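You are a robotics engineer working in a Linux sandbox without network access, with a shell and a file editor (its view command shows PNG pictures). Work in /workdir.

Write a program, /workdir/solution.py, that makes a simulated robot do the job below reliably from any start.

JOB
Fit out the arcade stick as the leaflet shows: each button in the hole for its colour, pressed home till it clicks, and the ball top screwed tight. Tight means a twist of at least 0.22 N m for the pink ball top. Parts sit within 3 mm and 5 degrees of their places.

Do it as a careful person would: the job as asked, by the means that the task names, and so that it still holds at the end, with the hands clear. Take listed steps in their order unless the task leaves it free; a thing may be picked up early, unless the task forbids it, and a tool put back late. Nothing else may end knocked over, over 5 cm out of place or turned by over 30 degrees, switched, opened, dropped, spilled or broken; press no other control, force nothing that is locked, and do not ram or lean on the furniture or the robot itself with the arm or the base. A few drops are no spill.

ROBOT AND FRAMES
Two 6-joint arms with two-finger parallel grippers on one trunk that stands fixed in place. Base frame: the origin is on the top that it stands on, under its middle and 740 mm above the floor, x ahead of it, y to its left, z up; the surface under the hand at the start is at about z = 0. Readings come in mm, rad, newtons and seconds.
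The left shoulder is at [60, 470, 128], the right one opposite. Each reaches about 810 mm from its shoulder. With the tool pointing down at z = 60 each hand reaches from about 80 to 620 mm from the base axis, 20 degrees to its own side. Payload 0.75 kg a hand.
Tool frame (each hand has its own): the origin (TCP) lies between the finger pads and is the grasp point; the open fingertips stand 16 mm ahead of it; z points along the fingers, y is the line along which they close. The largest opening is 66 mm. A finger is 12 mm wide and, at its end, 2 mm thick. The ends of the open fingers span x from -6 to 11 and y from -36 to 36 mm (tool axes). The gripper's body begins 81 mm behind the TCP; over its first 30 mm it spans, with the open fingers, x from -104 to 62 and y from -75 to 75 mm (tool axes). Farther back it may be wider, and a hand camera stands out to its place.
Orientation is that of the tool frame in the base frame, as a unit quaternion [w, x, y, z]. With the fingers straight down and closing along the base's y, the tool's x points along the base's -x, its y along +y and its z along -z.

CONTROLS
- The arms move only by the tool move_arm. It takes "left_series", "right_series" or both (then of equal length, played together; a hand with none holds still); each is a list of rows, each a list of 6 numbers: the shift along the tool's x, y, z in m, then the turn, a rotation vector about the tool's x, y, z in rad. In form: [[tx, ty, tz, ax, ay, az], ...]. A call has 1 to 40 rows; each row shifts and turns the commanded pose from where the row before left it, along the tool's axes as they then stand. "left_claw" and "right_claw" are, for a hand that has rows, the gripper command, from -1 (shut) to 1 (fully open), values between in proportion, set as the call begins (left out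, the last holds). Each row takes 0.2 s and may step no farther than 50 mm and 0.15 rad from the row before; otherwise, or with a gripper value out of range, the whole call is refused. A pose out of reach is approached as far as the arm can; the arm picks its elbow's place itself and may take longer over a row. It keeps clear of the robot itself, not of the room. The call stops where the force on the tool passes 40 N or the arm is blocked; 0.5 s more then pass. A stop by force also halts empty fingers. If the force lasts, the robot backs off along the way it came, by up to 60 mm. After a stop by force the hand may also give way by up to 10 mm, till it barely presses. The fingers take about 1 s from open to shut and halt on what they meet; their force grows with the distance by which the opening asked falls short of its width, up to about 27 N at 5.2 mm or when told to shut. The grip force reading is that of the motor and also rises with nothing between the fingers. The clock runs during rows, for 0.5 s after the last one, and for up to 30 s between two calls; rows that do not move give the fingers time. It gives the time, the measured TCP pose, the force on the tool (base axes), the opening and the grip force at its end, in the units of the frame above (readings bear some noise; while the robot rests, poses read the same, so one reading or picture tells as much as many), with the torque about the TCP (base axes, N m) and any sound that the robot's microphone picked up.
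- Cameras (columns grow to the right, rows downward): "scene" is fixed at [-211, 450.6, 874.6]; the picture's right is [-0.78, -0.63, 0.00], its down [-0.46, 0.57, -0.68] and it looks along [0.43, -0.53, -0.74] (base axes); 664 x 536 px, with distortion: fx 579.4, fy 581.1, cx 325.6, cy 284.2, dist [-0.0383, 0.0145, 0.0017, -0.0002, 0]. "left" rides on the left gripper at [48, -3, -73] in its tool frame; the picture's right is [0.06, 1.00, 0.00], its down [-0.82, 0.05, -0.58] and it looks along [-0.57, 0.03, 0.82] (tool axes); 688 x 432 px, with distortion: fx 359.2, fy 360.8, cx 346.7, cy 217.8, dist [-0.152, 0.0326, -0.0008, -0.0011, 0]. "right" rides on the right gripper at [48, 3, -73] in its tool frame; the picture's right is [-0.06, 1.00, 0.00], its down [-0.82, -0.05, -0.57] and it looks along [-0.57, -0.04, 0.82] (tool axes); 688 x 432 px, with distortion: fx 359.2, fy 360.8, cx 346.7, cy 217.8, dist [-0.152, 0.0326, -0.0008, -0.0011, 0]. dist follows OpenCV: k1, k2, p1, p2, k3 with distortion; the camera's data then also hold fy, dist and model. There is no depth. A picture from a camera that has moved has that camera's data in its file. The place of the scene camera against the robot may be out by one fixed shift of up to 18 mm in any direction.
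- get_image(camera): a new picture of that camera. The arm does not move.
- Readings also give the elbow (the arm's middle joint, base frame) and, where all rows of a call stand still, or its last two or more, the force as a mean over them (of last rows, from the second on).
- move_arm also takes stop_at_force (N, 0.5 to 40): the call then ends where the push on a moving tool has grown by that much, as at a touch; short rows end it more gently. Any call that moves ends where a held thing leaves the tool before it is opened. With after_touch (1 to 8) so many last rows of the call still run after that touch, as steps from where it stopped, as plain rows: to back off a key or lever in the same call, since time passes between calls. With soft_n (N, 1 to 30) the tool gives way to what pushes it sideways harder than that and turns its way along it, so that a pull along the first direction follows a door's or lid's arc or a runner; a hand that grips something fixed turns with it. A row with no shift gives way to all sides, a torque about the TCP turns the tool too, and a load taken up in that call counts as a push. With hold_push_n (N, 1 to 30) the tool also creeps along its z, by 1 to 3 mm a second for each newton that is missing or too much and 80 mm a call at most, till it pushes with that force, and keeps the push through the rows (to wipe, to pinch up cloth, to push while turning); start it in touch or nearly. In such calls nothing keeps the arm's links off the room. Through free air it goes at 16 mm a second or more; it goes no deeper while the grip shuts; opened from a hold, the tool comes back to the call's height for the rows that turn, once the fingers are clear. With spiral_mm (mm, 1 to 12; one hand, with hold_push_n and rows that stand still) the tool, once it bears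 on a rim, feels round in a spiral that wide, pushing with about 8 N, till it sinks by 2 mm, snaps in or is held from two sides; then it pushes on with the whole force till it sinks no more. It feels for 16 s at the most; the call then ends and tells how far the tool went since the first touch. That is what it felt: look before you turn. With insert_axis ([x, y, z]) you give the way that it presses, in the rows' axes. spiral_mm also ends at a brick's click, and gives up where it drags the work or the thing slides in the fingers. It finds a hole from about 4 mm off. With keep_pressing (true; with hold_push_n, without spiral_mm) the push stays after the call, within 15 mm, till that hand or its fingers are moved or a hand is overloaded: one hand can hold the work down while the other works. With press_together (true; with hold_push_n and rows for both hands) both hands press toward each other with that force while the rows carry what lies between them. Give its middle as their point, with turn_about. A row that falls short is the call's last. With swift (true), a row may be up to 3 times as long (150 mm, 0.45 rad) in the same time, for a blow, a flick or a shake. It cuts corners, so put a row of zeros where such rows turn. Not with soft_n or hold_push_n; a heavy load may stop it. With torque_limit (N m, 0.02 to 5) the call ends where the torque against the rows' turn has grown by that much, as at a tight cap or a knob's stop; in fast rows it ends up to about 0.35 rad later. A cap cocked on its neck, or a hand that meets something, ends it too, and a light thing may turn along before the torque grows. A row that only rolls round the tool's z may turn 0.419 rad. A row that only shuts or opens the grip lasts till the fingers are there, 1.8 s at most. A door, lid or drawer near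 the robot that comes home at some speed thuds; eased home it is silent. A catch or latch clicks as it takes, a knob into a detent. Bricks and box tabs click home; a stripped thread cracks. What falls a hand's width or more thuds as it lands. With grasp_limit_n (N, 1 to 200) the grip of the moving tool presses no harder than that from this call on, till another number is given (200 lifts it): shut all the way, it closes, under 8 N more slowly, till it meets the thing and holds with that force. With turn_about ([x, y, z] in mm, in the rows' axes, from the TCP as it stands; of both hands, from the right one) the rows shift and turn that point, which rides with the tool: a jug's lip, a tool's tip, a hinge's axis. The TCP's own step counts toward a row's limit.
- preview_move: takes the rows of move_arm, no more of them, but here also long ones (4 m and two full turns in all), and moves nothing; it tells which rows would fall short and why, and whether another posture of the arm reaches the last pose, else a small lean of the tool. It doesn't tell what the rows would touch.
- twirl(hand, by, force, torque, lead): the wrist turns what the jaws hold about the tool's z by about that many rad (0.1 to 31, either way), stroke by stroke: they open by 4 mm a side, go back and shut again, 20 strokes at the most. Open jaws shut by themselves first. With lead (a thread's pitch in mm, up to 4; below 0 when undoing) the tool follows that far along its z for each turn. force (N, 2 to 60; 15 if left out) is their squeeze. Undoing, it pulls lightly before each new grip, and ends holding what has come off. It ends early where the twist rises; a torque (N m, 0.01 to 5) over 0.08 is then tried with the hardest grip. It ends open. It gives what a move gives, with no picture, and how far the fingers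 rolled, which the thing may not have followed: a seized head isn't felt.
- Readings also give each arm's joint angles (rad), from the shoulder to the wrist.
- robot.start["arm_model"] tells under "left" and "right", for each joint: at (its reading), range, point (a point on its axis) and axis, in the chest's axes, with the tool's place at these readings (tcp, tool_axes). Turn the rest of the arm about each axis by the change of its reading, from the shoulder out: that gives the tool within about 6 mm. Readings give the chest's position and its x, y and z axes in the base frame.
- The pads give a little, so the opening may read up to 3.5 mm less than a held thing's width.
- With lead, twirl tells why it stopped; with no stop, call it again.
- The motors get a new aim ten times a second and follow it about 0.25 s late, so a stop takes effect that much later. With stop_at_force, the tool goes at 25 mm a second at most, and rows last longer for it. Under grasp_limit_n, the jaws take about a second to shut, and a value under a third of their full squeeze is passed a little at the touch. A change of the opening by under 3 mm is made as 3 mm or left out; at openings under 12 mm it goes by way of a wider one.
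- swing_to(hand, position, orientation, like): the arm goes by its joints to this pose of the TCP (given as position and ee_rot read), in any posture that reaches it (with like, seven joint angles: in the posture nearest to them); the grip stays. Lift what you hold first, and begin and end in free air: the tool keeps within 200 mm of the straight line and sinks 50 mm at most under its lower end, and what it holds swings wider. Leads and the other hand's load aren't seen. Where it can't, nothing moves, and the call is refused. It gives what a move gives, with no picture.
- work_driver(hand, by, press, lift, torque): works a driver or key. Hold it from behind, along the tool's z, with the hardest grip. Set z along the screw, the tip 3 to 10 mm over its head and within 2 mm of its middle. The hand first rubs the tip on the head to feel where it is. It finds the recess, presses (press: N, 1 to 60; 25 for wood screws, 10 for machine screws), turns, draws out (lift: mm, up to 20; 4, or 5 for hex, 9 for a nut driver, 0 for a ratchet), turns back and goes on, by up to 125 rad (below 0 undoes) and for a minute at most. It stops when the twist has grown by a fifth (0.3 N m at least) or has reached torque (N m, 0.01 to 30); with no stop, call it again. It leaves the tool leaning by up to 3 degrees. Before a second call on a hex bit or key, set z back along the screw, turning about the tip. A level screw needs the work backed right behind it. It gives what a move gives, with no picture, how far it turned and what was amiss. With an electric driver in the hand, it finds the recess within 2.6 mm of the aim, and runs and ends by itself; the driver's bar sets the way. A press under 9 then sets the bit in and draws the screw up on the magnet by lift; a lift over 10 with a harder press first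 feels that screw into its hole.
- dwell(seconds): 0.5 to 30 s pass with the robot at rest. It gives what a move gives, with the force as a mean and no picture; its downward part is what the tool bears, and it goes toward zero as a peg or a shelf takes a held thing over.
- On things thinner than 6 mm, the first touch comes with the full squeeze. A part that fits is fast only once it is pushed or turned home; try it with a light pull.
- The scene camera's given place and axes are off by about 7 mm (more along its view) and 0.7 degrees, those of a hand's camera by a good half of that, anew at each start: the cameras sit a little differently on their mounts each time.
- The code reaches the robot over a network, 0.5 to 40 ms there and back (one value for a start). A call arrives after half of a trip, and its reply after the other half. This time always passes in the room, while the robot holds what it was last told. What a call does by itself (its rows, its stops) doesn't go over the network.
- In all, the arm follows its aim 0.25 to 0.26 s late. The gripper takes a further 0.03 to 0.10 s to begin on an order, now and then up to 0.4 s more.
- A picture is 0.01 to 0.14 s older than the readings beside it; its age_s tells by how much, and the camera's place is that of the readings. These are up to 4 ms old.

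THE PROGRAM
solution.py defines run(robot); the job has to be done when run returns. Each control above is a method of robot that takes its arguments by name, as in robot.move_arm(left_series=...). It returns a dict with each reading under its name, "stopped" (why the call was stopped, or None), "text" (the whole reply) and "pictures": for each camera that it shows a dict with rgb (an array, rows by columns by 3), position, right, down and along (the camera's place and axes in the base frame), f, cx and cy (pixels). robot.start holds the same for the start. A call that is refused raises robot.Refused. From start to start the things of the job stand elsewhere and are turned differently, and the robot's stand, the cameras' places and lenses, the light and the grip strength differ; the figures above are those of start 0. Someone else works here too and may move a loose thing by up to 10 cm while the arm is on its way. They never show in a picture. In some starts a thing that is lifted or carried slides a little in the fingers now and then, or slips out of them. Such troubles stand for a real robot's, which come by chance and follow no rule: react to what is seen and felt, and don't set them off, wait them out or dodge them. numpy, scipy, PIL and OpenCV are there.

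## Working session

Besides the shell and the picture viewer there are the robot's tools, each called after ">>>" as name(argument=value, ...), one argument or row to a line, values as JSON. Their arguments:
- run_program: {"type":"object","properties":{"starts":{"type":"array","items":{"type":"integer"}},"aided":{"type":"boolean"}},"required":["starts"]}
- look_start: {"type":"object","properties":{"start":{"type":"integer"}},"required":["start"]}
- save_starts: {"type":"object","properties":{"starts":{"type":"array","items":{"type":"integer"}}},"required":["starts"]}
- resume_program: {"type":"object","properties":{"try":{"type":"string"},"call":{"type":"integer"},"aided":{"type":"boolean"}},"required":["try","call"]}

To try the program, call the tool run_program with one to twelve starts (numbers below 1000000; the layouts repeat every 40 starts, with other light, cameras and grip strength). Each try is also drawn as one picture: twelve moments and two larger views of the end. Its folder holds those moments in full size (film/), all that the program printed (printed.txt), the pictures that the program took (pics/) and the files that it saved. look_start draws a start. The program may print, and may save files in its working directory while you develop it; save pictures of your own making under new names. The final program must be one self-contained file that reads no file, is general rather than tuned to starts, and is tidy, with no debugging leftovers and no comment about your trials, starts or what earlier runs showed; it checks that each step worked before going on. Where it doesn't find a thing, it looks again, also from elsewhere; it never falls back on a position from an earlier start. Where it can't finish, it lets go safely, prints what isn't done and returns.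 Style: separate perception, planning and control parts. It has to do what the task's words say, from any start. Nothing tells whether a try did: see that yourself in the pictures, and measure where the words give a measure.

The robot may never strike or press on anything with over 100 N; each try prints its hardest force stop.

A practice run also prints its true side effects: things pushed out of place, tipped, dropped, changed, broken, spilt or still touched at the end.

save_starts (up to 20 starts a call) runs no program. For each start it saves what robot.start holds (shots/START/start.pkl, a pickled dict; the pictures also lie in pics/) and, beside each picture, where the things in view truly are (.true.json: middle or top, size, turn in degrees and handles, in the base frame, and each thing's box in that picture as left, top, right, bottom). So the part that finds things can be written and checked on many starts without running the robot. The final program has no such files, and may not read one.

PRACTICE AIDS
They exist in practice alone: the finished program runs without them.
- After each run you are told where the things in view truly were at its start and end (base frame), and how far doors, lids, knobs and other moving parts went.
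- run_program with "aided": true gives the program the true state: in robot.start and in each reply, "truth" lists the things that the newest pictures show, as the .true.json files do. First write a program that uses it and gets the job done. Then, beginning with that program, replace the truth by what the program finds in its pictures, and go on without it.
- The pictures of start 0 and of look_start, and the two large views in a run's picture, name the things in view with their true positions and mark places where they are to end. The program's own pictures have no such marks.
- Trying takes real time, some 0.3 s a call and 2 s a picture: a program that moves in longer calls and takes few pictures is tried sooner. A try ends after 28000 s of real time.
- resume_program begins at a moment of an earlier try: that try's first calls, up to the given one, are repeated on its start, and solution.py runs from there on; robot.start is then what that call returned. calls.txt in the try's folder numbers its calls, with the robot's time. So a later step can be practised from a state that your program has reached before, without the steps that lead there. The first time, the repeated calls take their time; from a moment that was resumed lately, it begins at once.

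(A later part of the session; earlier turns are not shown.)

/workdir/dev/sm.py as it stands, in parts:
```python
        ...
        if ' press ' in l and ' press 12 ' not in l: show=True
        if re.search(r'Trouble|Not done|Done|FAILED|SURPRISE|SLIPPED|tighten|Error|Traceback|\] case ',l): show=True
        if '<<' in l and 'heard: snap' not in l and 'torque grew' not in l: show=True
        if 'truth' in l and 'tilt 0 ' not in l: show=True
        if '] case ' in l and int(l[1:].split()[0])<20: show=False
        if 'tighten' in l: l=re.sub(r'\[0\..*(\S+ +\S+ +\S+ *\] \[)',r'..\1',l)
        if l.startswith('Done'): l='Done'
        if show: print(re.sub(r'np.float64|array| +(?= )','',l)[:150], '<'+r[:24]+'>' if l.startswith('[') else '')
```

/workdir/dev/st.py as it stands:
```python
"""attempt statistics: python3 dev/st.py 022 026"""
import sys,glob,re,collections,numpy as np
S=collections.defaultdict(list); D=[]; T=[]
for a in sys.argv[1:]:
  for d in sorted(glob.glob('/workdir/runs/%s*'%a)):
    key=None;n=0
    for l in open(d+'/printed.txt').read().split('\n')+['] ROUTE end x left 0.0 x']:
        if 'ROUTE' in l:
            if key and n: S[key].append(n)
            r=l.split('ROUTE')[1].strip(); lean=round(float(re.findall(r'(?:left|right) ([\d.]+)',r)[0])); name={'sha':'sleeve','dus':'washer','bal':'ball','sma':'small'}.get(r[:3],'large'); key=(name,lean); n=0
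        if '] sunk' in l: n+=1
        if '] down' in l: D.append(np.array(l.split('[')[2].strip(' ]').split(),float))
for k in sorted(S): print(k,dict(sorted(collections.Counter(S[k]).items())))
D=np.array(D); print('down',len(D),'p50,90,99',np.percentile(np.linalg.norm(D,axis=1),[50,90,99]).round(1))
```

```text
truly, at the end (base frame, mm): arcade stick case middle [314.0, -56.0, 44.0], turned -92.0 degrees; shaft sleeve middle [308.0, 29.0, 66.0], turned -103.0 degrees; dust washer middle [308.0, 29.0, 55.0], turned -101.0 degrees; red arcade button middle [310.0, -43.0, 48.0], turned -57.0 degrees; yellow arcade button middle [322.0, -81.0, 48.0], turned -81.0 degrees; green arcade button middle [273.0, -154.0, 48.0], turned -51.0 degrees; blue arcade button middle [282.0, -80.0, 48.0], turned -41.0 degrees; yellow arcade button middle [270.0, -42.0, 48.0], turned -36.0 degrees; blue arcade button middle [313.0, -155.0, 48.0], turned -72.0 degrees; red arcade button middle [281.0, -117.0, 48.0], turned -67.0 degrees; green arcade button middle [321.0, -118.0, 48.0], turned -72.0 degrees; small white button middle [379.0, -82.0, 48.0], turned -109.0 degrees; small orange button middle [378.0, -119.0, 48.0], turned -103.0 degrees; small white button middle [377.0, -156.0, 48.0], turned -125.0 degrees; pink ball top middle [308.0, 30.0, 95.0], turned -158.0 degrees; white button tray middle [307.0, -377.0, 6.0], turned -90.0 degrees
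, -119.0, 48.0] in case [59.24 59.77 -6.  ] [34.0, 62.0] tilt 0 yaw -103.0
   truth small white button [377.0, -156.0, 48.0] in case [96.26 59.84 -6.  ] [34.0, 62.0] tilt 0 yaw -125.0
   truth pink ball top [308.0, 30.0, 95.0] in case [-87.67 -14.51  41.  ] [79.0, 112.0] tilt 0 yaw -158.0
   truth white button tray [307.0, -377.0, 6.0] in case [319.19  -3.75 -48.  ] [0.0, 12.0] tilt 0 yaw -90.0
                                                                                                                                                                                                                                                                                                                                                                                                                                                                                                                                                                                                                                                                                                                                                                                                                                                                                                                                                                                                                                                                                                                                                                                                                                                                                                                                                                                                                                                                                                                                                                                                                                                                                                                                                                                                                                                                                                                                                                                                                                                                                  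                                                                                                  .

start 32: the program ran to its end; ended at 817 s after 452 calls; force stops 0; side effects: none; picture: runs/028_start32/film.png
truly, at the start (base frame, mm): arcade stick case middle [243.0, -161.0, 44.0], turned -96.0 degrees; shaft sleeve middle [355.0, 65.0, 17.0], turned -90.0 degrees; dust washer middle [355.0, 140.0, 17.0], turned -90.0 degrees; red arcade button middle [284.0, -463.0, 18.0], turned 98.0 degrees; yellow arcade button middle [215.0, -384.0, 18.0], turned -88.0 degrees; green arcade button middle [367.0, -453.0, 18.0], turned -88.0 degrees; blue arcade button middle [220.0, -534.0, 18.0], turned -88.0 degrees; yellow arcade button middle [295.0, -531.0, 18.0], turned -88.0 degrees; blue arcade button middle [365.0, -379.0, 18.0], turned -88.0 degrees; red arcade button middle [217.0, -459.0, 18.0], turned -88.0 degrees; green arcade button middle [290.0, -381.0, 18.0], turned -88.0 degrees; small white button middle [255.0, 140.0, 18.0], turned -90.0 degrees; small orange button middle [255.0, 65.0, 18.0], turned -90.0 degrees; small white button middle [255.0, 215.0, 18.0], turned -90.0 degrees; pink ball top middle [355.0, 215.0, 20.0], turned -90.0 degrees; purple t-shirt middle [592.0, 338.0, 44.0], its own corners (two of the hem, then the upper outer ends) [[498.0, 330.0, 3.0], [602.0, 356.0, 2.0], [511.0, 209.0, 12.0], [523.0, 397.0, 1.0]], the middle of its top edge [702.0, 306.0, 5.0], 12% lying open
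truly, at the end (base frame, mm): arcade stick case middle [200.0, -144.0, 44.0], turned -93.0 degrees; shaft sleeve middle [196.0, -59.0, 66.0], turned -117.0 degrees; dust washer middle [196.0, -58.0, 55.0], turned -72.0 degrees; red arcade button middle [197.0, -132.0, 48.0], turned 166.0 degrees; yellow arcade button middle [208.0, -170.0, 48.0], turned -53.0 degrees; green arcade button middle [158.0, -241.0, 48.0], turned -27.0 degrees; blue arcade button middle [198.0, -243.0, 48.0], turned -9.0 degrees; yellow arcade button middle [157.0, -130.0, 48.0], turned -6.0 degrees; blue arcade button middle [168.0, -168.0, 48.0], turned -31.0 degrees; red arcade button middle [166.0, -205.0, 48.0], turned -26.0 degrees; green arcade button middle [206.0, -207.0, 48.0], turned -48.0 degrees; small white button middle [261.0, -246.0, 48.0], turned -145.0 degrees; small orange button middle [263.0, -209.0, 48.0], turned -117.0 degrees; small white button middle [265.0, -173.0, 48.0], turned -137.0 degrees; pink ball top middle [196.0, -59.0, 95.0], turned 152.0 degrees; white button tray middle [307.0, -461.0, 6.0], turned -88.0 degrees
, -209.0, 48.0] in case [66.73 60.65 -6.  ] [34.0, 62.0] tilt 0 yaw -117.0
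   truth small white button [265.0, -173.0, 48.0] in case [30.69 61.74 -6.  ] [34.0, 62.0] tilt 0 yaw -137.0
   truth pink ball top [196.0, -59.0, 95.0] in case [-81.52 -10.14  41.  ] [79.0, 112.0] tilt 0 yaw 152.0
   truth white button tray [307.0, -461.0, 6.0] in case [317.53 111.04 -48.  ] [0.0, 12.0] tilt 0 yaw -88.0
                                                                                                                                                                                                                                                                                                                                                                                                                                                                                                                                                                                                                                                                                                                                                                                                                                                                                                                                                                                                                                                                                                                                                                                                                                                                                                                                                                                                                                                                                                                                                                                                                                                                                                                                                                                                                                                                                                                                                                                                                                                                                                                                                             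                       .

start 33: the program ran to its end; ended at 778 s after 435 calls; force stops 0; side effects: none; picture: runs/028_start33/film.png
truly, at the start (base frame, mm): arcade stick case middle [315.0, -70.0, 44.0], turned -89.0 degrees; shaft sleeve middle [338.0, 164.0, 17.0], turned -88.0 degrees; dust washer middle [336.0, 239.0, 17.0], turned -88.0 degrees; red arcade button middle [294.0, -366.0, 18.0], turned -89.0 degrees; yellow arcade button middle [217.0, -293.0, 18.0], turned -89.0 degrees; green arcade button middle [369.0, -364.0, 18.0], turned -89.0 degrees; blue arcade button middle [221.0, -443.0, 18.0], turned -89.0 degrees; yellow arcade button middle [296.0, -441.0, 18.0], turned -89.0 degrees; blue arcade button middle [367.0, -289.0, 18.0], turned -89.0 degrees; red arcade button middle [219.0, -368.0, 18.0], turned -89.0 degrees; green arcade button middle [292.0, -291.0, 18.0], turned -89.0 degrees; small white button middle [236.0, 235.0, 18.0], turned -88.0 degrees; small orange button middle [238.0, 160.0, 18.0], turned -88.0 degrees; small white button middle [233.0, 310.0, 18.0], turned -88.0 degrees; pink ball top middle [333.0, 314.0, 20.0], turned -88.0 degrees; purple t-shirt middle [592.0, 438.0, 44.0], its own corners (two of the hem, then the upper outer ends) [[498.0, 430.0, 3.0], [602.0, 456.0, 2.0], [511.0, 309.0, 12.0], [523.0, 497.0, 1.0]], the middle of its top edge [702.0, 406.0, 5.0], 12% lying open
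truly, at the end (base frame, mm): arcade stick case middle [315.0, -70.0, 44.0], turned -89.0 degrees; shaft sleeve middle [305.0, 15.0, 66.0], turned -94.0 degrees; dust washer middle [306.0, 15.0, 55.0], turned -129.0 degrees; yellow arcade button middle [271.0, -59.0, 48.0], turned -78.0 degrees; green arcade button middle [326.0, -132.0, 48.0], turned -56.0 degrees; blue arcade button middle [285.0, -95.0, 48.0], turned -41.0 degrees; blue arcade button middle [320.0, -169.0, 48.0], turned -73.0 degrees; red arcade button middle [311.0, -58.0, 48.0], turned -63.0 degrees; green arcade button middle [280.0, -170.0, 48.0], turned -70.0 degrees; small white button middle [382.0, -93.0, 48.0], turned -123.0 degrees; small orange button middle [383.0, -130.0, 48.0], turned -122.0 degrees; small white button middle [383.0, -167.0, 48.0], turned -140.0 degrees; pink ball top middle [305.0, 15.0, 95.0], turned -168.0 degrees; white button tray middle [309.0, -370.0, 6.0], turned -89.0 degrees; teal lever tray middle [294.0, 240.0, 11.0], turned -88.0 degrees; purple t-shirt middle [592.0, 438.0, 44.0], its own corners (two of the hem, then the upper outer ends) [[498.0, 430.0, 3.0], [602.0, 456.0, 2.0], [511.0, 309.0, 12.0], [523.0, 497.0, 1.0]], the middle of its top edge [702.0, 406.0, 5.0], 12% lying open
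, -130.0, 48.0] in case [61.21 66.63 -6.  ] [34.0, 62.0] tilt 0 yaw -122.0
   truth pink ball top [305.0, 15.0, 95.0] in case [-85.5   -8.11  41.  ] [79.0, 112.0] tilt 0 yaw -168.0
   truth white button tray [309.0, -370.0, 6.0] in case [299.49 -12.72 -48.  ] [0.0, 12.0] tilt 0 yaw -89.0
   truth teal lever tray [294.0, 240.0, 11.0] in case [-310.69  -14.08  -43.  ] [0.0, 21.0] tilt 0 yaw -88.0
                                                                                                                                                                                                                                                                                                                                                                                                                                                                                                                                                                                                                                                                                                                                                                                                                                                                                                                                                                                                                                                                                                                                                                                                                                                                                                                                                                                                                                                                                                                                                                                                                                                                                                                                                                                                                                                                                                                                                                                                                                                                                  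                                                                                                  .

start 34: the program ran to its end; ended at 790 s after 429 calls; force stops 0; side effects: none; picture: runs/028_start34/film.png
truly, at the start (base frame, mm): arcade stick case middle [302.0, -59.0, 44.0], turned 85.0 degrees; shaft sleeve middle [303.0, 177.0, 17.0], turned -98.0 degrees; red arcade button middle [317.0, -341.0, 18.0], turned 87.0 degrees; yellow arcade button middle [225.0, -278.0, 18.0], turned -90.0 degrees; green arcade button middle [375.0, -353.0, 18.0], turned -90.0 degrees; blue arcade button middle [224.0, -428.0, 18.0], turned -90.0 degrees; yellow arcade button middle [299.0, -428.0, 18.0], turned -90.0 degrees; blue arcade button middle [375.0, -278.0, 18.0], turned -90.0 degrees; red arcade button middle [225.0, -353.0, 18.0], turned -90.0 degrees; green arcade button middle [300.0, -278.0, 18.0], turned -90.0 degrees; small white button middle [215.0, 265.0, 18.0], turned -98.0 degrees; small orange button middle [204.0, 191.0, 18.0], turned -98.0 degrees; purple t-shirt middle [592.0, 438.0, 44.0], its own corners (two of the hem, then the upper outer ends) [[498.0, 430.0, 3.0], [602.0, 456.0, 2.0], [511.0, 309.0, 12.0], [523.0, 497.0, 1.0]], the middle of its top edge [702.0, 406.0, 5.0], 12% lying open; teal lever tray middle [274.0, 257.0, 11.0], turned -98.0 degrees; white button tray middle [315.0, -358.0, 6.0], turned -90.0 degrees
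truly, at the end (base frame, mm): arcade stick case middle [302.0, -59.0, 44.0], turned 85.0 degrees; shaft sleeve middle [303.0, -145.0, 66.0], turned -129.0 degrees; dust washer middle [303.0, -145.0, 55.0], turned -150.0 degrees; red arcade button middle [305.0, -72.0, 48.0], turned 117.0 degrees; yellow arcade button middle [345.0, -75.0, 48.0], turned -87.0 degrees; green arcade button middle [349.0, 36.0, 48.0], turned -50.0 degrees; blue arcade button middle [309.0, 39.0, 48.0], turned -38.0 degrees; yellow arcade button middle [296.0, -34.0, 48.0], turned -38.0 degrees; blue arcade button middle [335.0, -37.0, 48.0], turned -63.0 degrees; red arcade button middle [339.0, 0.0, 48.0], turned -64.0 degrees; green arcade button middle [299.0, 3.0, 48.0], turned -63.0 degrees; small white button middle [239.0, -29.0, 48.0], turned -118.0 degrees; small orange button middle [242.0, 8.0, 48.0], turned -105.0 degrees; small white button middle [245.0, 45.0, 48.0], turned -125.0 degrees; pink ball top middle [302.0, -145.0, 95.0], turned 158.0 degrees; white button tray middle [315.0, -358.0, 6.0], turned -90.0 degrees
0, 8.0, 48.0] in case [61.54 66.63 -6.  ] [34.0, 62.0] tilt 0 yaw -105.0
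   truth small white button [245.0, 45.0, 48.0] in case [98.65 67.29 -6.  ] [34.0, 62.0] tilt 0 yaw -125.0
   truth pink ball top [302.0, -145.0, 95.0] in case [-84.81  -8.15  41.  ] [79.0, 112.0] tilt 0 yaw 158.0
   truth white button tray [315.0, -358.0, 6.0] in case [-295.49  -42.07  -48.  ] [0.0, 12.0] tilt 0 yaw -90.0
                                                                                                                                                                                                                                                                                                                                                                                                                                                                                                                                                                                                                                                                                                                                                                                                                                                                                                                                                                                                                                                                                                                                                                                                                                                                                                                                                                                                                                                                                                                                                                                                                                                                                                                                                                                                                                                                                                                                                                                                                                                                                                                                                           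                         .

start 35: the program ran to its end; ended at 683 s after 388 calls; force stops 0; side effects: none; picture: runs/028_start35/film.png
truly, at the start (base frame, mm): arcade stick case middle [271.0, -55.0, 44.0], turned -21.0 degrees; shaft sleeve middle [312.0, 182.0, 17.0], turned -88.0 degrees; dust washer middle [310.0, 257.0, 17.0], turned -88.0 degrees; red arcade button middle [300.0, -355.0, 18.0], turned -90.0 degrees; yellow arcade button middle [225.0, -280.0, 18.0], turned -90.0 degrees; green arcade button middle [375.0, -355.0, 18.0], turned -90.0 degrees; blue arcade button middle [225.0, -430.0, 18.0], turned -90.0 degrees; yellow arcade button middle [300.0, -430.0, 18.0], turned -90.0 degrees; blue arcade button middle [375.0, -280.0, 18.0], turned -90.0 degrees; red arcade button middle [225.0, -355.0, 18.0], turned -90.0 degrees; green arcade button middle [300.0, -280.0, 18.0], turned -90.0 degrees; small white button middle [210.0, 254.0, 18.0], turned -88.0 degrees; small orange button middle [212.0, 179.0, 18.0], turned -88.0 degrees; small white button middle [207.0, 329.0, 18.0], turned -88.0 degrees; pink ball top middle [307.0, 332.0, 20.0], turned -88.0 degrees; white button tray middle [315.0, -360.0, 6.0], turned -90.0 degrees
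truly, at the end (base frame, mm): arcade stick case middle [271.0, -53.0, 44.0], turned -21.0 degrees; shaft sleeve middle [189.0, -30.0, 66.0], turned -125.0 degrees; dust washer middle [189.0, -30.0, 55.0], turned -125.0 degrees; red arcade button middle [258.0, -53.0, 48.0], turned -56.0 degrees; yellow arcade button middle [244.0, -90.0, 48.0], turned -77.0 degrees; green arcade button middle [350.0, -124.0, 48.0], turned -60.0 degrees; blue arcade button middle [364.0, -87.0, 48.0], turned -51.0 degrees; yellow arcade button middle [298.0, -54.0, 48.0], turned -43.0 degrees; blue arcade button middle [283.0, -91.0, 48.0], turned -66.0 degrees; red arcade button middle [318.0, -105.0, 48.0], turned -68.0 degrees; green arcade button middle [332.0, -67.0, 48.0], turned -68.0 degrees; small white button middle [387.0, -27.0, 48.0], turned -93.0 degrees; small orange button middle [353.0, -14.0, 48.0], turned -86.0 degrees; small white button middle [318.0, -1.0, 48.0], turned -105.0 degrees; pink ball top middle [189.0, -30.0, 95.0], turned -173.0 degrees; white button tray middle [315.0, -360.0, 6.0], turned -90.0 degrees
, -14.0, 48.0] in case [61.83 62.85 -6.  ] [34.0, 62.0] tilt 0 yaw -86.0
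   truth small white button [318.0, -1.0, 48.0] in case [24.49 62.76 -6.  ] [34.0, 62.0] tilt 0 yaw -105.0
   truth pink ball top [189.0, -30.0, 95.0] in case [-86.16  -9.62  41.  ] [79.0, 112.0] tilt 0 yaw -173.0
   truth white button tray [315.0, -360.0, 6.0] in case [ 147.5  -274.53  -48.  ] [0.0, 12.0] tilt 0 yaw -90.0
                                                                                                                                                                                                                                                                                                                                                                                                                                                                                                                                                                                                                                                                                                                                                                                                                                                                                                                                                                                                                                                                                                                                                                                                                                                                                                                                                                                                                                                                                                                                                                                                                                                                                                                                                                                                                                                                                                                                                                                                                                                                                                                                                           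                         .

start 36: the program ran to its end; ended at 800 s after 443 calls; force stops 0; side effects: none; picture: runs/028_start36/film.png
truly, at the start (base frame, mm): arcade stick case middle [288.0, -124.0, 44.0], turned -16.0 degrees; shaft sleeve middle [334.0, 121.0, 17.0], turned -83.0 degrees; dust washer middle [326.0, 195.0, 17.0], turned -83.0 degrees; red arcade button middle [310.0, -387.0, 18.0], turned -32.0 degrees; yellow arcade button middle [225.0, -330.0, 18.0], turned -90.0 degrees; green arcade button middle [375.0, -405.0, 18.0], turned -90.0 degrees; blue arcade button middle [225.0, -480.0, 18.0], turned -90.0 degrees; yellow arcade button middle [300.0, -480.0, 18.0], turned -90.0 degrees; blue arcade button middle [375.0, -330.0, 18.0], turned -90.0 degrees; red arcade button middle [225.0, -405.0, 18.0], turned -90.0 degrees; green arcade button middle [300.0, -330.0, 18.0], turned -90.0 degrees; small white button middle [226.0, 184.0, 18.0], turned -83.0 degrees; small orange button middle [235.0, 109.0, 18.0], turned -83.0 degrees; small white button middle [217.0, 258.0, 18.0], turned -83.0 degrees; pink ball top middle [317.0, 270.0, 20.0], turned -83.0 degrees; purple t-shirt middle [592.0, 388.0, 44.0], its own corners (two of the hem, then the upper outer ends) [[498.0, 380.0, 3.0], [602.0, 406.0, 2.0], [511.0, 259.0, 12.0], [523.0, 447.0, 1.0]], the middle of its top edge [702.0, 356.0, 5.0], 12% lying open
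truly, at the end (base frame, mm): arcade stick case middle [287.0, -125.0, 44.0], turned -15.0 degrees; shaft sleeve middle [203.0, -110.0, 66.0], turned -114.0 degrees; dust washer middle [203.0, -110.0, 55.0], turned -97.0 degrees; red arcade button middle [275.0, -126.0, 48.0], turned -20.0 degrees; yellow arcade button middle [264.0, -164.0, 48.0], turned -72.0 degrees; green arcade button middle [349.0, -133.0, 48.0], turned -51.0 degrees; blue arcade button middle [383.0, -149.0, 48.0], turned -44.0 degrees; yellow arcade button middle [314.0, -123.0, 48.0], turned -33.0 degrees; blue arcade button middle [303.0, -162.0, 48.0], turned -63.0 degrees; red arcade button middle [339.0, -172.0, 48.0], turned -66.0 degrees; green arcade button middle [373.0, -188.0, 48.0], turned -79.0 degrees; small white button middle [329.0, -68.0, 48.0], turned -93.0 degrees; small orange button middle [365.0, -78.0, 48.0], turned -90.0 degrees; small white button middle [400.0, -88.0, 48.0], turned -120.0 degrees; pink ball top middle [203.0, -110.0, 95.0], turned -171.0 degrees; white button tray middle [315.0, -410.0, 6.0], turned -90.0 degrees
-78.0, 48.0] in case [63.44 68.37 -6.  ] [34.0, 62.0] tilt 0 yaw -90.0
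   truth small white button [400.0, -88.0, 48.0] in case [99.84 67.96 -6.  ] [34.0, 62.0] tilt 0 yaw -120.0
   truth pink ball top [203.0, -110.0, 95.0] in case [-84.37  -5.26  41.  ] [79.0, 112.0] tilt 0 yaw -171.0
   truth white button tray [315.0, -410.0, 6.0] in case [ 102.84 -265.06  -48.  ] [0.0, 12.0] tilt 0 yaw -90.0
                                                                                                                                                                                                                                                                                                                                                                                                                                                                                                                                                                                                                                                                                                                                                                                                                                                                                                                                                                                                                                                                                                                                                                                                                                                                                                                                                                                                                                                                                                                                                                                                                                                                                                                                                                                                                                                                                                                                                                                                                                                                                                                                                         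                           .

start 37: the program ran to its end; ended at 718 s after 399 calls; force stops 0; side effects: none; picture: runs/028_start37/film.png
truly, at the start (base frame, mm): arcade stick case middle [273.0, -52.0, 44.0], turned -1.0 degrees; shaft sleeve middle [331.0, 168.0, 17.0], turned -79.0 degrees; dust washer middle [316.0, 241.0, 17.0], turned -79.0 degrees; red arcade button middle [309.0, -368.0, 18.0], turned 15.0 degrees; yellow arcade button middle [219.0, -306.0, 18.0], turned -89.0 degrees; green arcade button middle [370.0, -378.0, 18.0], turned -89.0 degrees; blue arcade button middle [222.0, -456.0, 18.0], turned -89.0 degrees; yellow arcade button middle [297.0, -455.0, 18.0], turned -89.0 degrees; blue arcade button middle [369.0, -303.0, 18.0], turned -89.0 degrees; red arcade button middle [220.0, -381.0, 18.0], turned -89.0 degrees; green arcade button middle [294.0, -305.0, 18.0], turned -89.0 degrees; small white button middle [218.0, 222.0, 18.0], turned -79.0 degrees; small orange button middle [233.0, 148.0, 18.0], turned -79.0 degrees; small white button middle [203.0, 295.0, 18.0], turned -79.0 degrees; white button tray middle [311.0, -384.0, 6.0], turned -89.0 degrees; purple t-shirt middle [592.0, 438.0, 44.0], its own corners (two of the hem, then the upper outer ends) [[498.0, 430.0, 3.0], [602.0, 456.0, 2.0], [511.0, 309.0, 12.0], [523.0, 497.0, 1.0]], the middle of its top edge [702.0, 406.0, 5.0], 12% lying open
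truly, at the end (base frame, mm): arcade stick case middle [271.0, -47.0, 44.0], turned -3.0 degrees; shaft sleeve middle [186.0, -50.0, 66.0], turned -115.0 degrees; dust washer middle [187.0, -51.0, 55.0], turned -113.0 degrees; red arcade button middle [331.0, -82.0, 48.0], turned 43.0 degrees; yellow arcade button middle [256.0, -91.0, 48.0], turned -75.0 degrees; green arcade button middle [333.0, -42.0, 48.0], turned -47.0 degrees; blue arcade button middle [370.0, -51.0, 48.0], turned -45.0 degrees; yellow arcade button middle [296.0, -40.0, 48.0], turned -37.0 degrees; blue arcade button middle [294.0, -80.0, 48.0], turned -62.0 degrees; red arcade button middle [259.0, -51.0, 48.0], turned -59.0 degrees; green arcade button middle [368.0, -91.0, 48.0], turned -76.0 degrees; small white button middle [300.0, 17.0, 48.0], turned -80.0 degrees; small orange button middle [337.0, 15.0, 48.0], turned -73.0 degrees; small white button middle [374.0, 13.0, 48.0], turned -72.0 degrees; pink ball top middle [186.0, -51.0, 95.0], turned -155.0 degrees; white button tray middle [311.0, -384.0, 6.0], turned -89.0 degrees
.0, 15.0, 48.0] in case [57.55 64.84 -6.  ] [34.0, 62.0] tilt 0 yaw -73.0
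   truth small white button [374.0, 13.0, 48.0] in case [94.6  64.45 -6.  ] [34.0, 62.0] tilt 0 yaw -72.0
   truth pink ball top [186.0, -51.0, 95.0] in case [-90.44  -7.66  41.  ] [79.0, 112.0] tilt 0 yaw -155.0
   truth white button tray [311.0, -384.0, 6.0] in case [  48.92 -334.91  -48.  ] [0.0, 12.0] tilt 0 yaw -89.0
                                                                                                                                                                                                                                                                                                                                                                                                                                                                                                                                                                                                                                                                                                                                                                                                                                                                                                                                                                                                                                                                                                                                                                                                                                                                                                                                                                                                                                                                                                                                                                                                                                                                                                                                                                                                                                                                                                                                                                                                                                                                                                                                                            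                        .

start 38: the program ran to its end; ended at 775 s after 430 calls; force stops 0; side effects: none; picture: runs/028_start38/film.png
truly, at the start (base frame, mm): arcade stick case middle [233.0, -74.0, 44.0], turned 160.0 degrees; shaft sleeve middle [303.0, 144.0, 17.0], turned -94.0 degrees; dust washer middle [308.0, 218.0, 17.0], turned -94.0 degrees; red arcade button middle [300.0, -355.0, 18.0], turned -90.0 degrees; yellow arcade button middle [225.0, -280.0, 18.0], turned -90.0 degrees; green arcade button middle [375.0, -355.0, 18.0], turned -90.0 degrees; blue arcade button middle [225.0, -430.0, 18.0], turned -90.0 degrees; yellow arcade button middle [300.0, -430.0, 18.0], turned -90.0 degrees; blue arcade button middle [375.0, -280.0, 18.0], turned -90.0 degrees; red arcade button middle [225.0, -355.0, 18.0], turned -90.0 degrees; green arcade button middle [300.0, -280.0, 18.0], turned -90.0 degrees; small white button middle [208.0, 225.0, 18.0], turned -94.0 degrees; small orange button middle [203.0, 150.0, 18.0], turned -94.0 degrees; small white button middle [213.0, 299.0, 18.0], turned -94.0 degrees; pink ball top middle [313.0, 293.0, 20.0], turned -94.0 degrees; white button tray middle [315.0, -360.0, 6.0], turned -90.0 degrees
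truly, at the end (base frame, mm): arcade stick case middle [233.0, -75.0, 44.0], turned 160.0 degrees; shaft sleeve middle [316.0, -96.0, 66.0], turned -99.0 degrees; dust washer middle [316.0, -96.0, 55.0], turned -114.0 degrees; red arcade button middle [246.0, -75.0, 48.0], turned -55.0 degrees; yellow arcade button middle [207.0, -75.0, 48.0], turned -71.0 degrees; green arcade button middle [153.0, -5.0, 48.0], turned -32.0 degrees; blue arcade button middle [140.0, -43.0, 48.0], turned -22.0 degrees; yellow arcade button middle [260.0, -38.0, 48.0], turned -36.0 degrees; blue arcade button middle [221.0, -37.0, 48.0], turned -55.0 degrees; red arcade button middle [186.0, -25.0, 48.0], turned -49.0 degrees; green arcade button middle [172.0, -62.0, 48.0], turned -51.0 degrees; small white button middle [188.0, -128.0, 48.0], turned -112.0 degrees; small orange button middle [153.0, -116.0, 48.0], turned -107.0 degrees; small white button middle [118.0, -103.0, 48.0], turned -113.0 degrees; pink ball top middle [316.0, -96.0, 95.0], turned -157.0 degrees; white button tray middle [315.0, -360.0, 6.0], turned -90.0 degrees
16.0, 48.0] in case [57.83 62.29 -6.  ] [34.0, 62.0] tilt 0 yaw -107.0
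   truth small white button [118.0, -103.0, 48.0] in case [95.16 61.7  -6.  ] [34.0, 62.0] tilt 0 yaw -113.0
   truth pink ball top [316.0, -96.0, 95.0] in case [-89.19 -10.89  41.  ] [79.0, 112.0] tilt 0 yaw -157.0
   truth white button tray [315.0, -360.0, 6.0] in case [-176.23  238.35  -48.  ] [0.0, 12.0] tilt 0 yaw -90.0
                                                                                                                                                                                                                                                                                                                                                                                                                                                                                                                                                                                                                                                                                                                                                                                                                                                                                                                                                                                                                                                                                                                                                                                                                                                                                                                                                                                                                                                                                                                                                                                                                                                                                                                                                                                                                                                                                                                                                                                                                                                                                                                                                         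                           .

start 39: the program ran to its end; ended at 748 s after 417 calls; force stops 0; side effects: none; picture: runs/028_start39/film.png
truly, at the start (base frame, mm): arcade stick case middle [275.0, -60.0, 44.0], turned -89.0 degrees; shaft sleeve middle [321.0, 170.0, 17.0], turned -98.0 degrees; dust washer middle [331.0, 245.0, 17.0], turned -98.0 degrees; red arcade button middle [279.0, -340.0, 18.0], turned -4.0 degrees; yellow arcade button middle [215.0, -287.0, 18.0], turned -89.0 degrees; green arcade button middle [365.0, -361.0, 18.0], turned -89.0 degrees; blue arcade button middle [216.0, -437.0, 18.0], turned -89.0 degrees; yellow arcade button middle [291.0, -437.0, 18.0], turned -89.0 degrees; blue arcade button middle [365.0, -286.0, 18.0], turned -89.0 degrees; red arcade button middle [215.0, -362.0, 18.0], turned -89.0 degrees; green arcade button middle [290.0, -287.0, 18.0], turned -89.0 degrees; small white button middle [232.0, 258.0, 18.0], turned -98.0 degrees; small orange button middle [222.0, 184.0, 18.0], turned -98.0 degrees; small white button middle [242.0, 332.0, 18.0], turned -98.0 degrees; pink ball top middle [341.0, 319.0, 20.0], turned -98.0 degrees; white button tray middle [305.0, -366.0, 6.0], turned -89.0 degrees
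truly, at the end (base frame, mm): arcade stick case middle [275.0, -59.0, 44.0], turned -89.0 degrees; shaft sleeve middle [266.0, 25.0, 66.0], turned -119.0 degrees; dust washer middle [266.0, 26.0, 55.0], turned -125.0 degrees; red arcade button middle [245.0, -122.0, 48.0], turned 30.0 degrees; yellow arcade button middle [231.0, -48.0, 48.0], turned -72.0 degrees; green arcade button middle [285.0, -121.0, 48.0], turned -48.0 degrees; blue arcade button middle [244.0, -85.0, 48.0], turned -34.0 degrees; yellow arcade button middle [284.0, -84.0, 48.0], turned -33.0 degrees; blue arcade button middle [278.0, -158.0, 48.0], turned -67.0 degrees; red arcade button middle [271.0, -48.0, 48.0], turned -59.0 degrees; green arcade button middle [238.0, -159.0, 48.0], turned -65.0 degrees; small white button middle [342.0, -158.0, 48.0], turned -122.0 degrees; small orange button middle [342.0, -121.0, 48.0], turned -108.0 degrees; small white button middle [341.0, -84.0, 48.0], turned -120.0 degrees; pink ball top middle [266.0, 25.0, 95.0], turned 173.0 degrees; white button tray middle [305.0, -366.0, 6.0], turned -89.0 degrees
.0, -121.0, 48.0] in case [57.81 67.85 -6.  ] [34.0, 62.0] tilt 0 yaw -108.0
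   truth small white button [341.0, -84.0, 48.0] in case [20.8  67.72 -6.  ] [34.0, 62.0] tilt 0 yaw -120.0
   truth pink ball top [266.0, 25.0, 95.0] in case [-89.93  -4.71  41.  ] [79.0, 112.0] tilt 0 yaw 173.0
   truth white button tray [305.0, -366.0, 6.0] in case [301.88  25.12 -48.  ] [0.0, 12.0] tilt 0 yaw -89.0
                                                                                                                                                                                                                                                                                                                                                                                                                                                                                                                                                                                                                                                                                                                                                                                                                                                                                                                                                                                                                                                                                                                                                                                                                                                                                                                                                                                                                                                                                                                                                                                                                                                                                                                                                                                                                                                                                                                                                                                                                                                                                                                                                               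                     .

start 41: the program ran to its end; ended at 764 s after 429 calls; force stops 0; side effects: none; picture: runs/028_start41/film.png
truly, at the start (base frame, mm): arcade stick case middle [257.0, -117.0, 44.0], turned -92.0 degrees; shaft sleeve middle [326.0, 108.0, 17.0], turned -95.0 degrees; dust washer middle [333.0, 183.0, 17.0], turned -95.0 degrees; red arcade button middle [296.0, -389.0, 18.0], turned 142.0 degrees; yellow arcade button middle [225.0, -330.0, 18.0], turned -90.0 degrees; green arcade button middle [375.0, -405.0, 18.0], turned -90.0 degrees; blue arcade button middle [225.0, -480.0, 18.0], turned -90.0 degrees; yellow arcade button middle [300.0, -480.0, 18.0], turned -90.0 degrees; blue arcade button middle [375.0, -330.0, 18.0], turned -90.0 degrees; red arcade button middle [225.0, -405.0, 18.0], turned -90.0 degrees; green arcade button middle [300.0, -330.0, 18.0], turned -90.0 degrees; small white button middle [234.0, 192.0, 18.0], turned -95.0 degrees; small orange button middle [227.0, 118.0, 18.0], turned -95.0 degrees; small white button middle [241.0, 267.0, 18.0], turned -95.0 degrees; pink ball top middle [340.0, 257.0, 20.0], turned -95.0 degrees; white button tray middle [315.0, -410.0, 6.0], turned -90.0 degrees
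truly, at the end (base frame, mm): arcade stick case middle [257.0, -116.0, 44.0], turned -92.0 degrees; shaft sleeve middle [252.0, -31.0, 66.0], turned -74.0 degrees; dust washer middle [251.0, -31.0, 55.0], turned -119.0 degrees; red arcade button middle [253.0, -104.0, 48.0], turned 167.0 degrees; yellow arcade button middle [213.0, -103.0, 48.0], turned -60.0 degrees; green arcade button middle [263.0, -178.0, 48.0], turned -45.0 degrees; blue arcade button middle [255.0, -215.0, 48.0], turned -34.0 degrees; yellow arcade button middle [265.0, -141.0, 48.0], turned -33.0 degrees; blue arcade button middle [225.0, -140.0, 48.0], turned -53.0 degrees; red arcade button middle [223.0, -177.0, 48.0], turned -37.0 degrees; green arcade button middle [215.0, -214.0, 48.0], turned -62.0 degrees; small white button middle [319.0, -217.0, 48.0], turned -143.0 degrees; small orange button middle [320.0, -180.0, 48.0], turned -121.0 degrees; small white button middle [322.0, -143.0, 48.0], turned -143.0 degrees; pink ball top middle [252.0, -31.0, 95.0], turned -158.0 degrees; white button tray middle [315.0, -410.0, 6.0], turned -90.0 degrees
 -180.0, 48.0] in case [64.88 63.28 -6.  ] [34.0, 62.0] tilt 0 yaw -121.0
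   truth small white button [322.0, -143.0, 48.0] in case [27.84 64.23 -6.  ] [34.0, 62.0] tilt 0 yaw -143.0
   truth pink ball top [252.0, -31.0, 95.0] in case [-82.13  -8.91  41.  ] [79.0, 112.0] tilt 0 yaw -158.0
   truth white button tray [315.0, -410.0, 6.0] in case [294.93  64.8  -48.  ] [0.0, 12.0] tilt 0 yaw -90.0
                                                                                                                                                                                                                                                                                                                                                                                                                                                                                                                                                                                                                                                                                                                                                                                                                                                                                                                                                                                                                                                                                                                                                                                                                                                                                                                                                                                                                                                                                                                                                                                                                                                                                                                                                                                                                                                                                                                                                                                                                                                                                                                                                            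                        .
```

```bash
cd /workdir && sed -i "s/if re.search(r'Trouble/if re.search(r'\\\\] case /; s/ Traceback//" /dev/null; python3 - <<'E'
import re
s=open('/workdir/dev/sm.py').read()
s=s.replace("        if show: print(","        if '] case ' in l and int(l[1:].split()[0])<20: show=False\n        if 'tighten' in l: l=re.sub(r'\\[0\\..*(\\S+ +\\S+ +\\S+ *\\] \\[)',r'..\\1',l)\n        if l.startswith('Done'): l='Done'\n        if show: print(")
s=s.replace("[:190]","[:150]")
open('/workdir/dev/sm.py','w').write(s)
E
python3 dev/sm.py 028; python3 dev/st.py 028
```

```text
== 028_start29
[67 128s] fitted small orange button q 0.96 colour 1.00 (([-0.24, 0.49, 12.34]), (6.8)) <small orange button 1 le>
[99 191s] carried in hand [ 3.33 -0.17 35.21] [0.08 0.31] q 0.90 gap 31.7 <red button 3 right 0.0 N>
[269 500s] sunk [-0.38 0.3 -2.31] tilt 0.2 in hand [ 8.88 0.05 25.32] [-20.42 0.05] q 0.95 (95, 96) [ 3.6 -5.5 -0.6] <shaft sleeve None left 2>
[291 544s] sunk [-0.09 0.13 -2.9 ] tilt 0.3 in hand [ 2.51 0.09 15.08] [-19.49 0.02] q 0.95 (94, 95) [ 6.9 -13.3 -0.2] <dust washer None left 20>
[399 729s] tighten ..2 0.37 0.4 ] [0.05 0.1 0.17] 33.0 32.9 <ball top None right 0.0 >
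Done 
== 028_start30
[59 122s] carried in hand [ 7.42 -0.17 27.69] [-18.29 0.49] q 0.96 gap 25.8 <small orange button 1 ri>
[214 395s] hover blue button [ 276.8 -432.9 3.8] q0.96 moved [51.73 -5.26 -0.43] <blue button 8 right 0.0 >
[307 574s] SURPRISE [-0. 0.01 -0.02 0. 0.02 -0. ] 1.8605028203895966 <dust washer None left 10>
[424 766s] tighten ..3 0.35 0.37] [ 0.08 -0.09 0. ] 33.2 26.5 <ball top None right 0.0 >
Done 
== 028_start31
[433 771s] tighten ..8 0.35 0.36] [-0.13 -0.04 -0.08] 33.4 33.1 <ball top None left 0.0 N>
Done 
== 028_start32
Trouble: the dust washer is not where it was 
[332 625s] sunk [-0.3 -0.89 0.68] tilt 1.4 in hand [ 3.98 0.04 12.6 ] [-2.78 -0.42] q 0.91 (307, 322) [ 3.3 -13.4 2.5] <dust washer None left 0.>
[390 722s] SURPRISE [-0. -0.01 0.02 0. -0.02 -0. ] 2.1942121685321565 <ball top None left 0.0 N>
[446 807s] tighten ..3 0.37 0.38] [0.06 0.05 0.09] 33.2 33.3 <ball top None left 0.0 N>
Done 
== 028_start33
[71 149s] carried in hand [ 3.12 -0.26 27.96] [0.07 0.64] q 0.95 gap 25.9 <small orange button 1 ri>
[306 564s] sunk [ 0.45 0.25 -1.16] tilt 0.4 in hand [ 2.28 0.16 25.22] [-0.3 -0.71] q 1.00 (177, 193) [ 3.3 -7. 1.4] <shaft sleeve None left 0>
[429 768s] tighten ..3 0.36 0.42] [-0.36 -0.46 -0.04] 32.5 32.3 <ball top None left 0.0 N>
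Done 
== 028_start34
Trouble: the shaft sleeve is not where it was 
[310 588s] sunk [ 1.3 -1.39 -0.33] tilt 3.8 in hand [ 3.48 0. 15.67] [-5.1 -0.46] q 0.97 (197, 199) [ 0.8 1. 10.6] <dust washer None right 0>
[423 778s] tighten ..4 0.22 0.26] [-0.2 -0.5 0.39] 32.9 27.3 <ball top None right 0.0 >
Done 
== 028_start35
[49 100s] carried in hand [ 6.08 0.11 32.36] [-13.73 -0.59] q 0.81 gap 26.0 <small orange button 1 le>
[382 673s] tighten ..2 0.38 0.39] [ 0.26 -0.1 0.29] 33.2 33.0 <ball top None left 0.0 N>
Done 
== 028_start36
[41 85s] press 17 [-0.11 3.05 1.11] [ 1. 0.5 18.9] 1 <small white button 0 lef>
[45 98s] hover small orange button [302.4 107. 4.5] q0.94 moved [65.74 -1.59 0.3 ] <small orange button 1 ri>
[276 503s] sunk [ 0.63 1. -1.36] tilt 0.6 in hand [ 9.04 -0.06 25.96] [-20.07 0.24] q 0.91 (206, 216) [ 2.6 -11.2 2.1] <shaft sleeve None left 2>
[278 507s] sunk [ 0.57 0.52 -1.72] tilt 1.1 in hand [ 9.15 -0.03 26. ] [-20.18 0.2 ] q 0.88 (210, 218) [ 1.5 -13.4 1.9] <shaft sleeve None left 2>
[289 525s] sunk [-0.85 0.42 -1.41] tilt 0.4 in hand [ 9.28 -0.05 26.07] [-20.25 0.21] q 0.90 (208, 215) [ 2.4 -10.1 1.3] <shaft sleeve None left 2>
[291 529s] sunk [-0.62 0.7 -1.5 ] tilt 0.9 in hand [ 9.41 0. 26.07] [-20.38 0.16] q 0.90 (208, 218) [ 2.9 -12.5 3.3] <shaft sleeve None left 2>
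[318 582s] sunk [ 0.65 0.07 -1.14] tilt 0.8 in hand [ 2.05 -0.03 14.72] [-19.31 -0.92] q 0.95 (162, 166) [ 2.8 -9.9 0.8] <dust washer None left 20>
[323 591s] sunk [ 0.71 1.37 -1.03] tilt 0.5 in hand [ 2.24 0.01 14.62] [-19.5 -0.89] q 0.98 (162, 166) [ 2.3 -9.1 0.7] <dust washer None left 20>
[328 601s] sunk [ 0.83 0.62 -0.91] tilt 0.6 in hand [ 2.49 0.03 14.44] [-19.57 -0.84] q 0.94 (162, 164) [ 3.7 -10.4 -0.3] <dust washer None left 20>
[437 789s] tighten ..1 0.41 0.38] [ 0.07 -0.29 0.02] 32.9 30.3 <ball top None right 0.0 >
Done 
== 028_start37
[147 273s] press 17 [-0.9 -1.04 -4.27] [ 2.9 5.4 18.1] 1 <green button 5 right 0.0>
[170 313s] press 17 [-0.56 -1.24 -4.65] [-0.2 0.2 15.6] 1 <blue button 6 right 0.0 >
[393 708s] tighten ..9 0.36 0.4 ] [0.15 0.37 0. ] 32.9 29.0 <ball top None left 0.0 N>
Done 
== 028_start38
[66 127s] fitted small orange button q 0.87 colour 0.75 (([-0.06, -0.67, 12.54]), (4.6)) <small orange button 1 le>
[296 539s] fitted shaft sleeve q 0.70 colour 1.00 (([0.07, 0.43, 0.22]), (0.3)) <shaft sleeve None right >
[316 580s] sunk [ 1. -0.9 -1.22] tilt 0.8 in hand [ 1.5 0.11 16.05] [-19.96 0.1 ] q 1.00 (66, 68) [ 3.9 -9.3 0.7] <dust washer None left 20>
[330 612s] SURPRISE [ 0. -0.01 0.03 -0.02 -0. ] 1.5668124032735904 <ball top None left 0.0 [>
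[424 763s] tighten ..3 0.36 0.37] [ 0.09 0.5 -0.01] 33.2 30.0 <ball top None right 0.0 >
Done 
== 028_start39
[33 76s] sunk [-0.24 0.54 -1.14] tilt 0.5 in hand [10.68 0.15 30.97] [-19.23 -0.3 ] q 0.97 (110, 110) [ 5.4 -12.6 1. ] <small white button 0 lef>
[39 85s] sunk [-0.19 0.89 -0.65] tilt 1.2 in hand [11.31 0.09 30.76] [-20.69 -0.13] q 0.97 (109, 109) [ 5.1 -13.4 3.7] <small white button 0 lef>
[411 738s] tighten ..1 0.37 0.39] [-0.15 0.02 -0.04] 33.0 32.6 <ball top None left 0.0 N>
Done 
== 028_start41
[161 305s] carried in hand [ 2.9 -0.11 34.62] [-0.14 0.19] q 0.94 gap 31.6 <green button 5 right 0.0>
[423 755s] tighten ..9 0.36 0.37] [0.09 0.21 0.05] 33.1 33.2 <ball top None left 0.0 N>
Done 
('ball', 0) {1: 12}
('large', 0) {1: 94}
('large', 10) {1: 2}
('sleeve', 0) {1: 6, 2: 1}
('sleeve', 10) {1: 2}
('sleeve', 20) {1: 1, 2: 1, 5: 1}
('small', 0) {1: 21}
('small', 10) {1: 4}
('small', 20) {1: 10, 3: 1}
('washer', 0) {1: 6, 2: 2}
('washer', 10) {1: 1}
('washer', 20) {2: 2, 4: 1}
down 191 p50,90,99 [1.  1.9 2.4]sed: couldn't edit /dev/null: not a regular file
```

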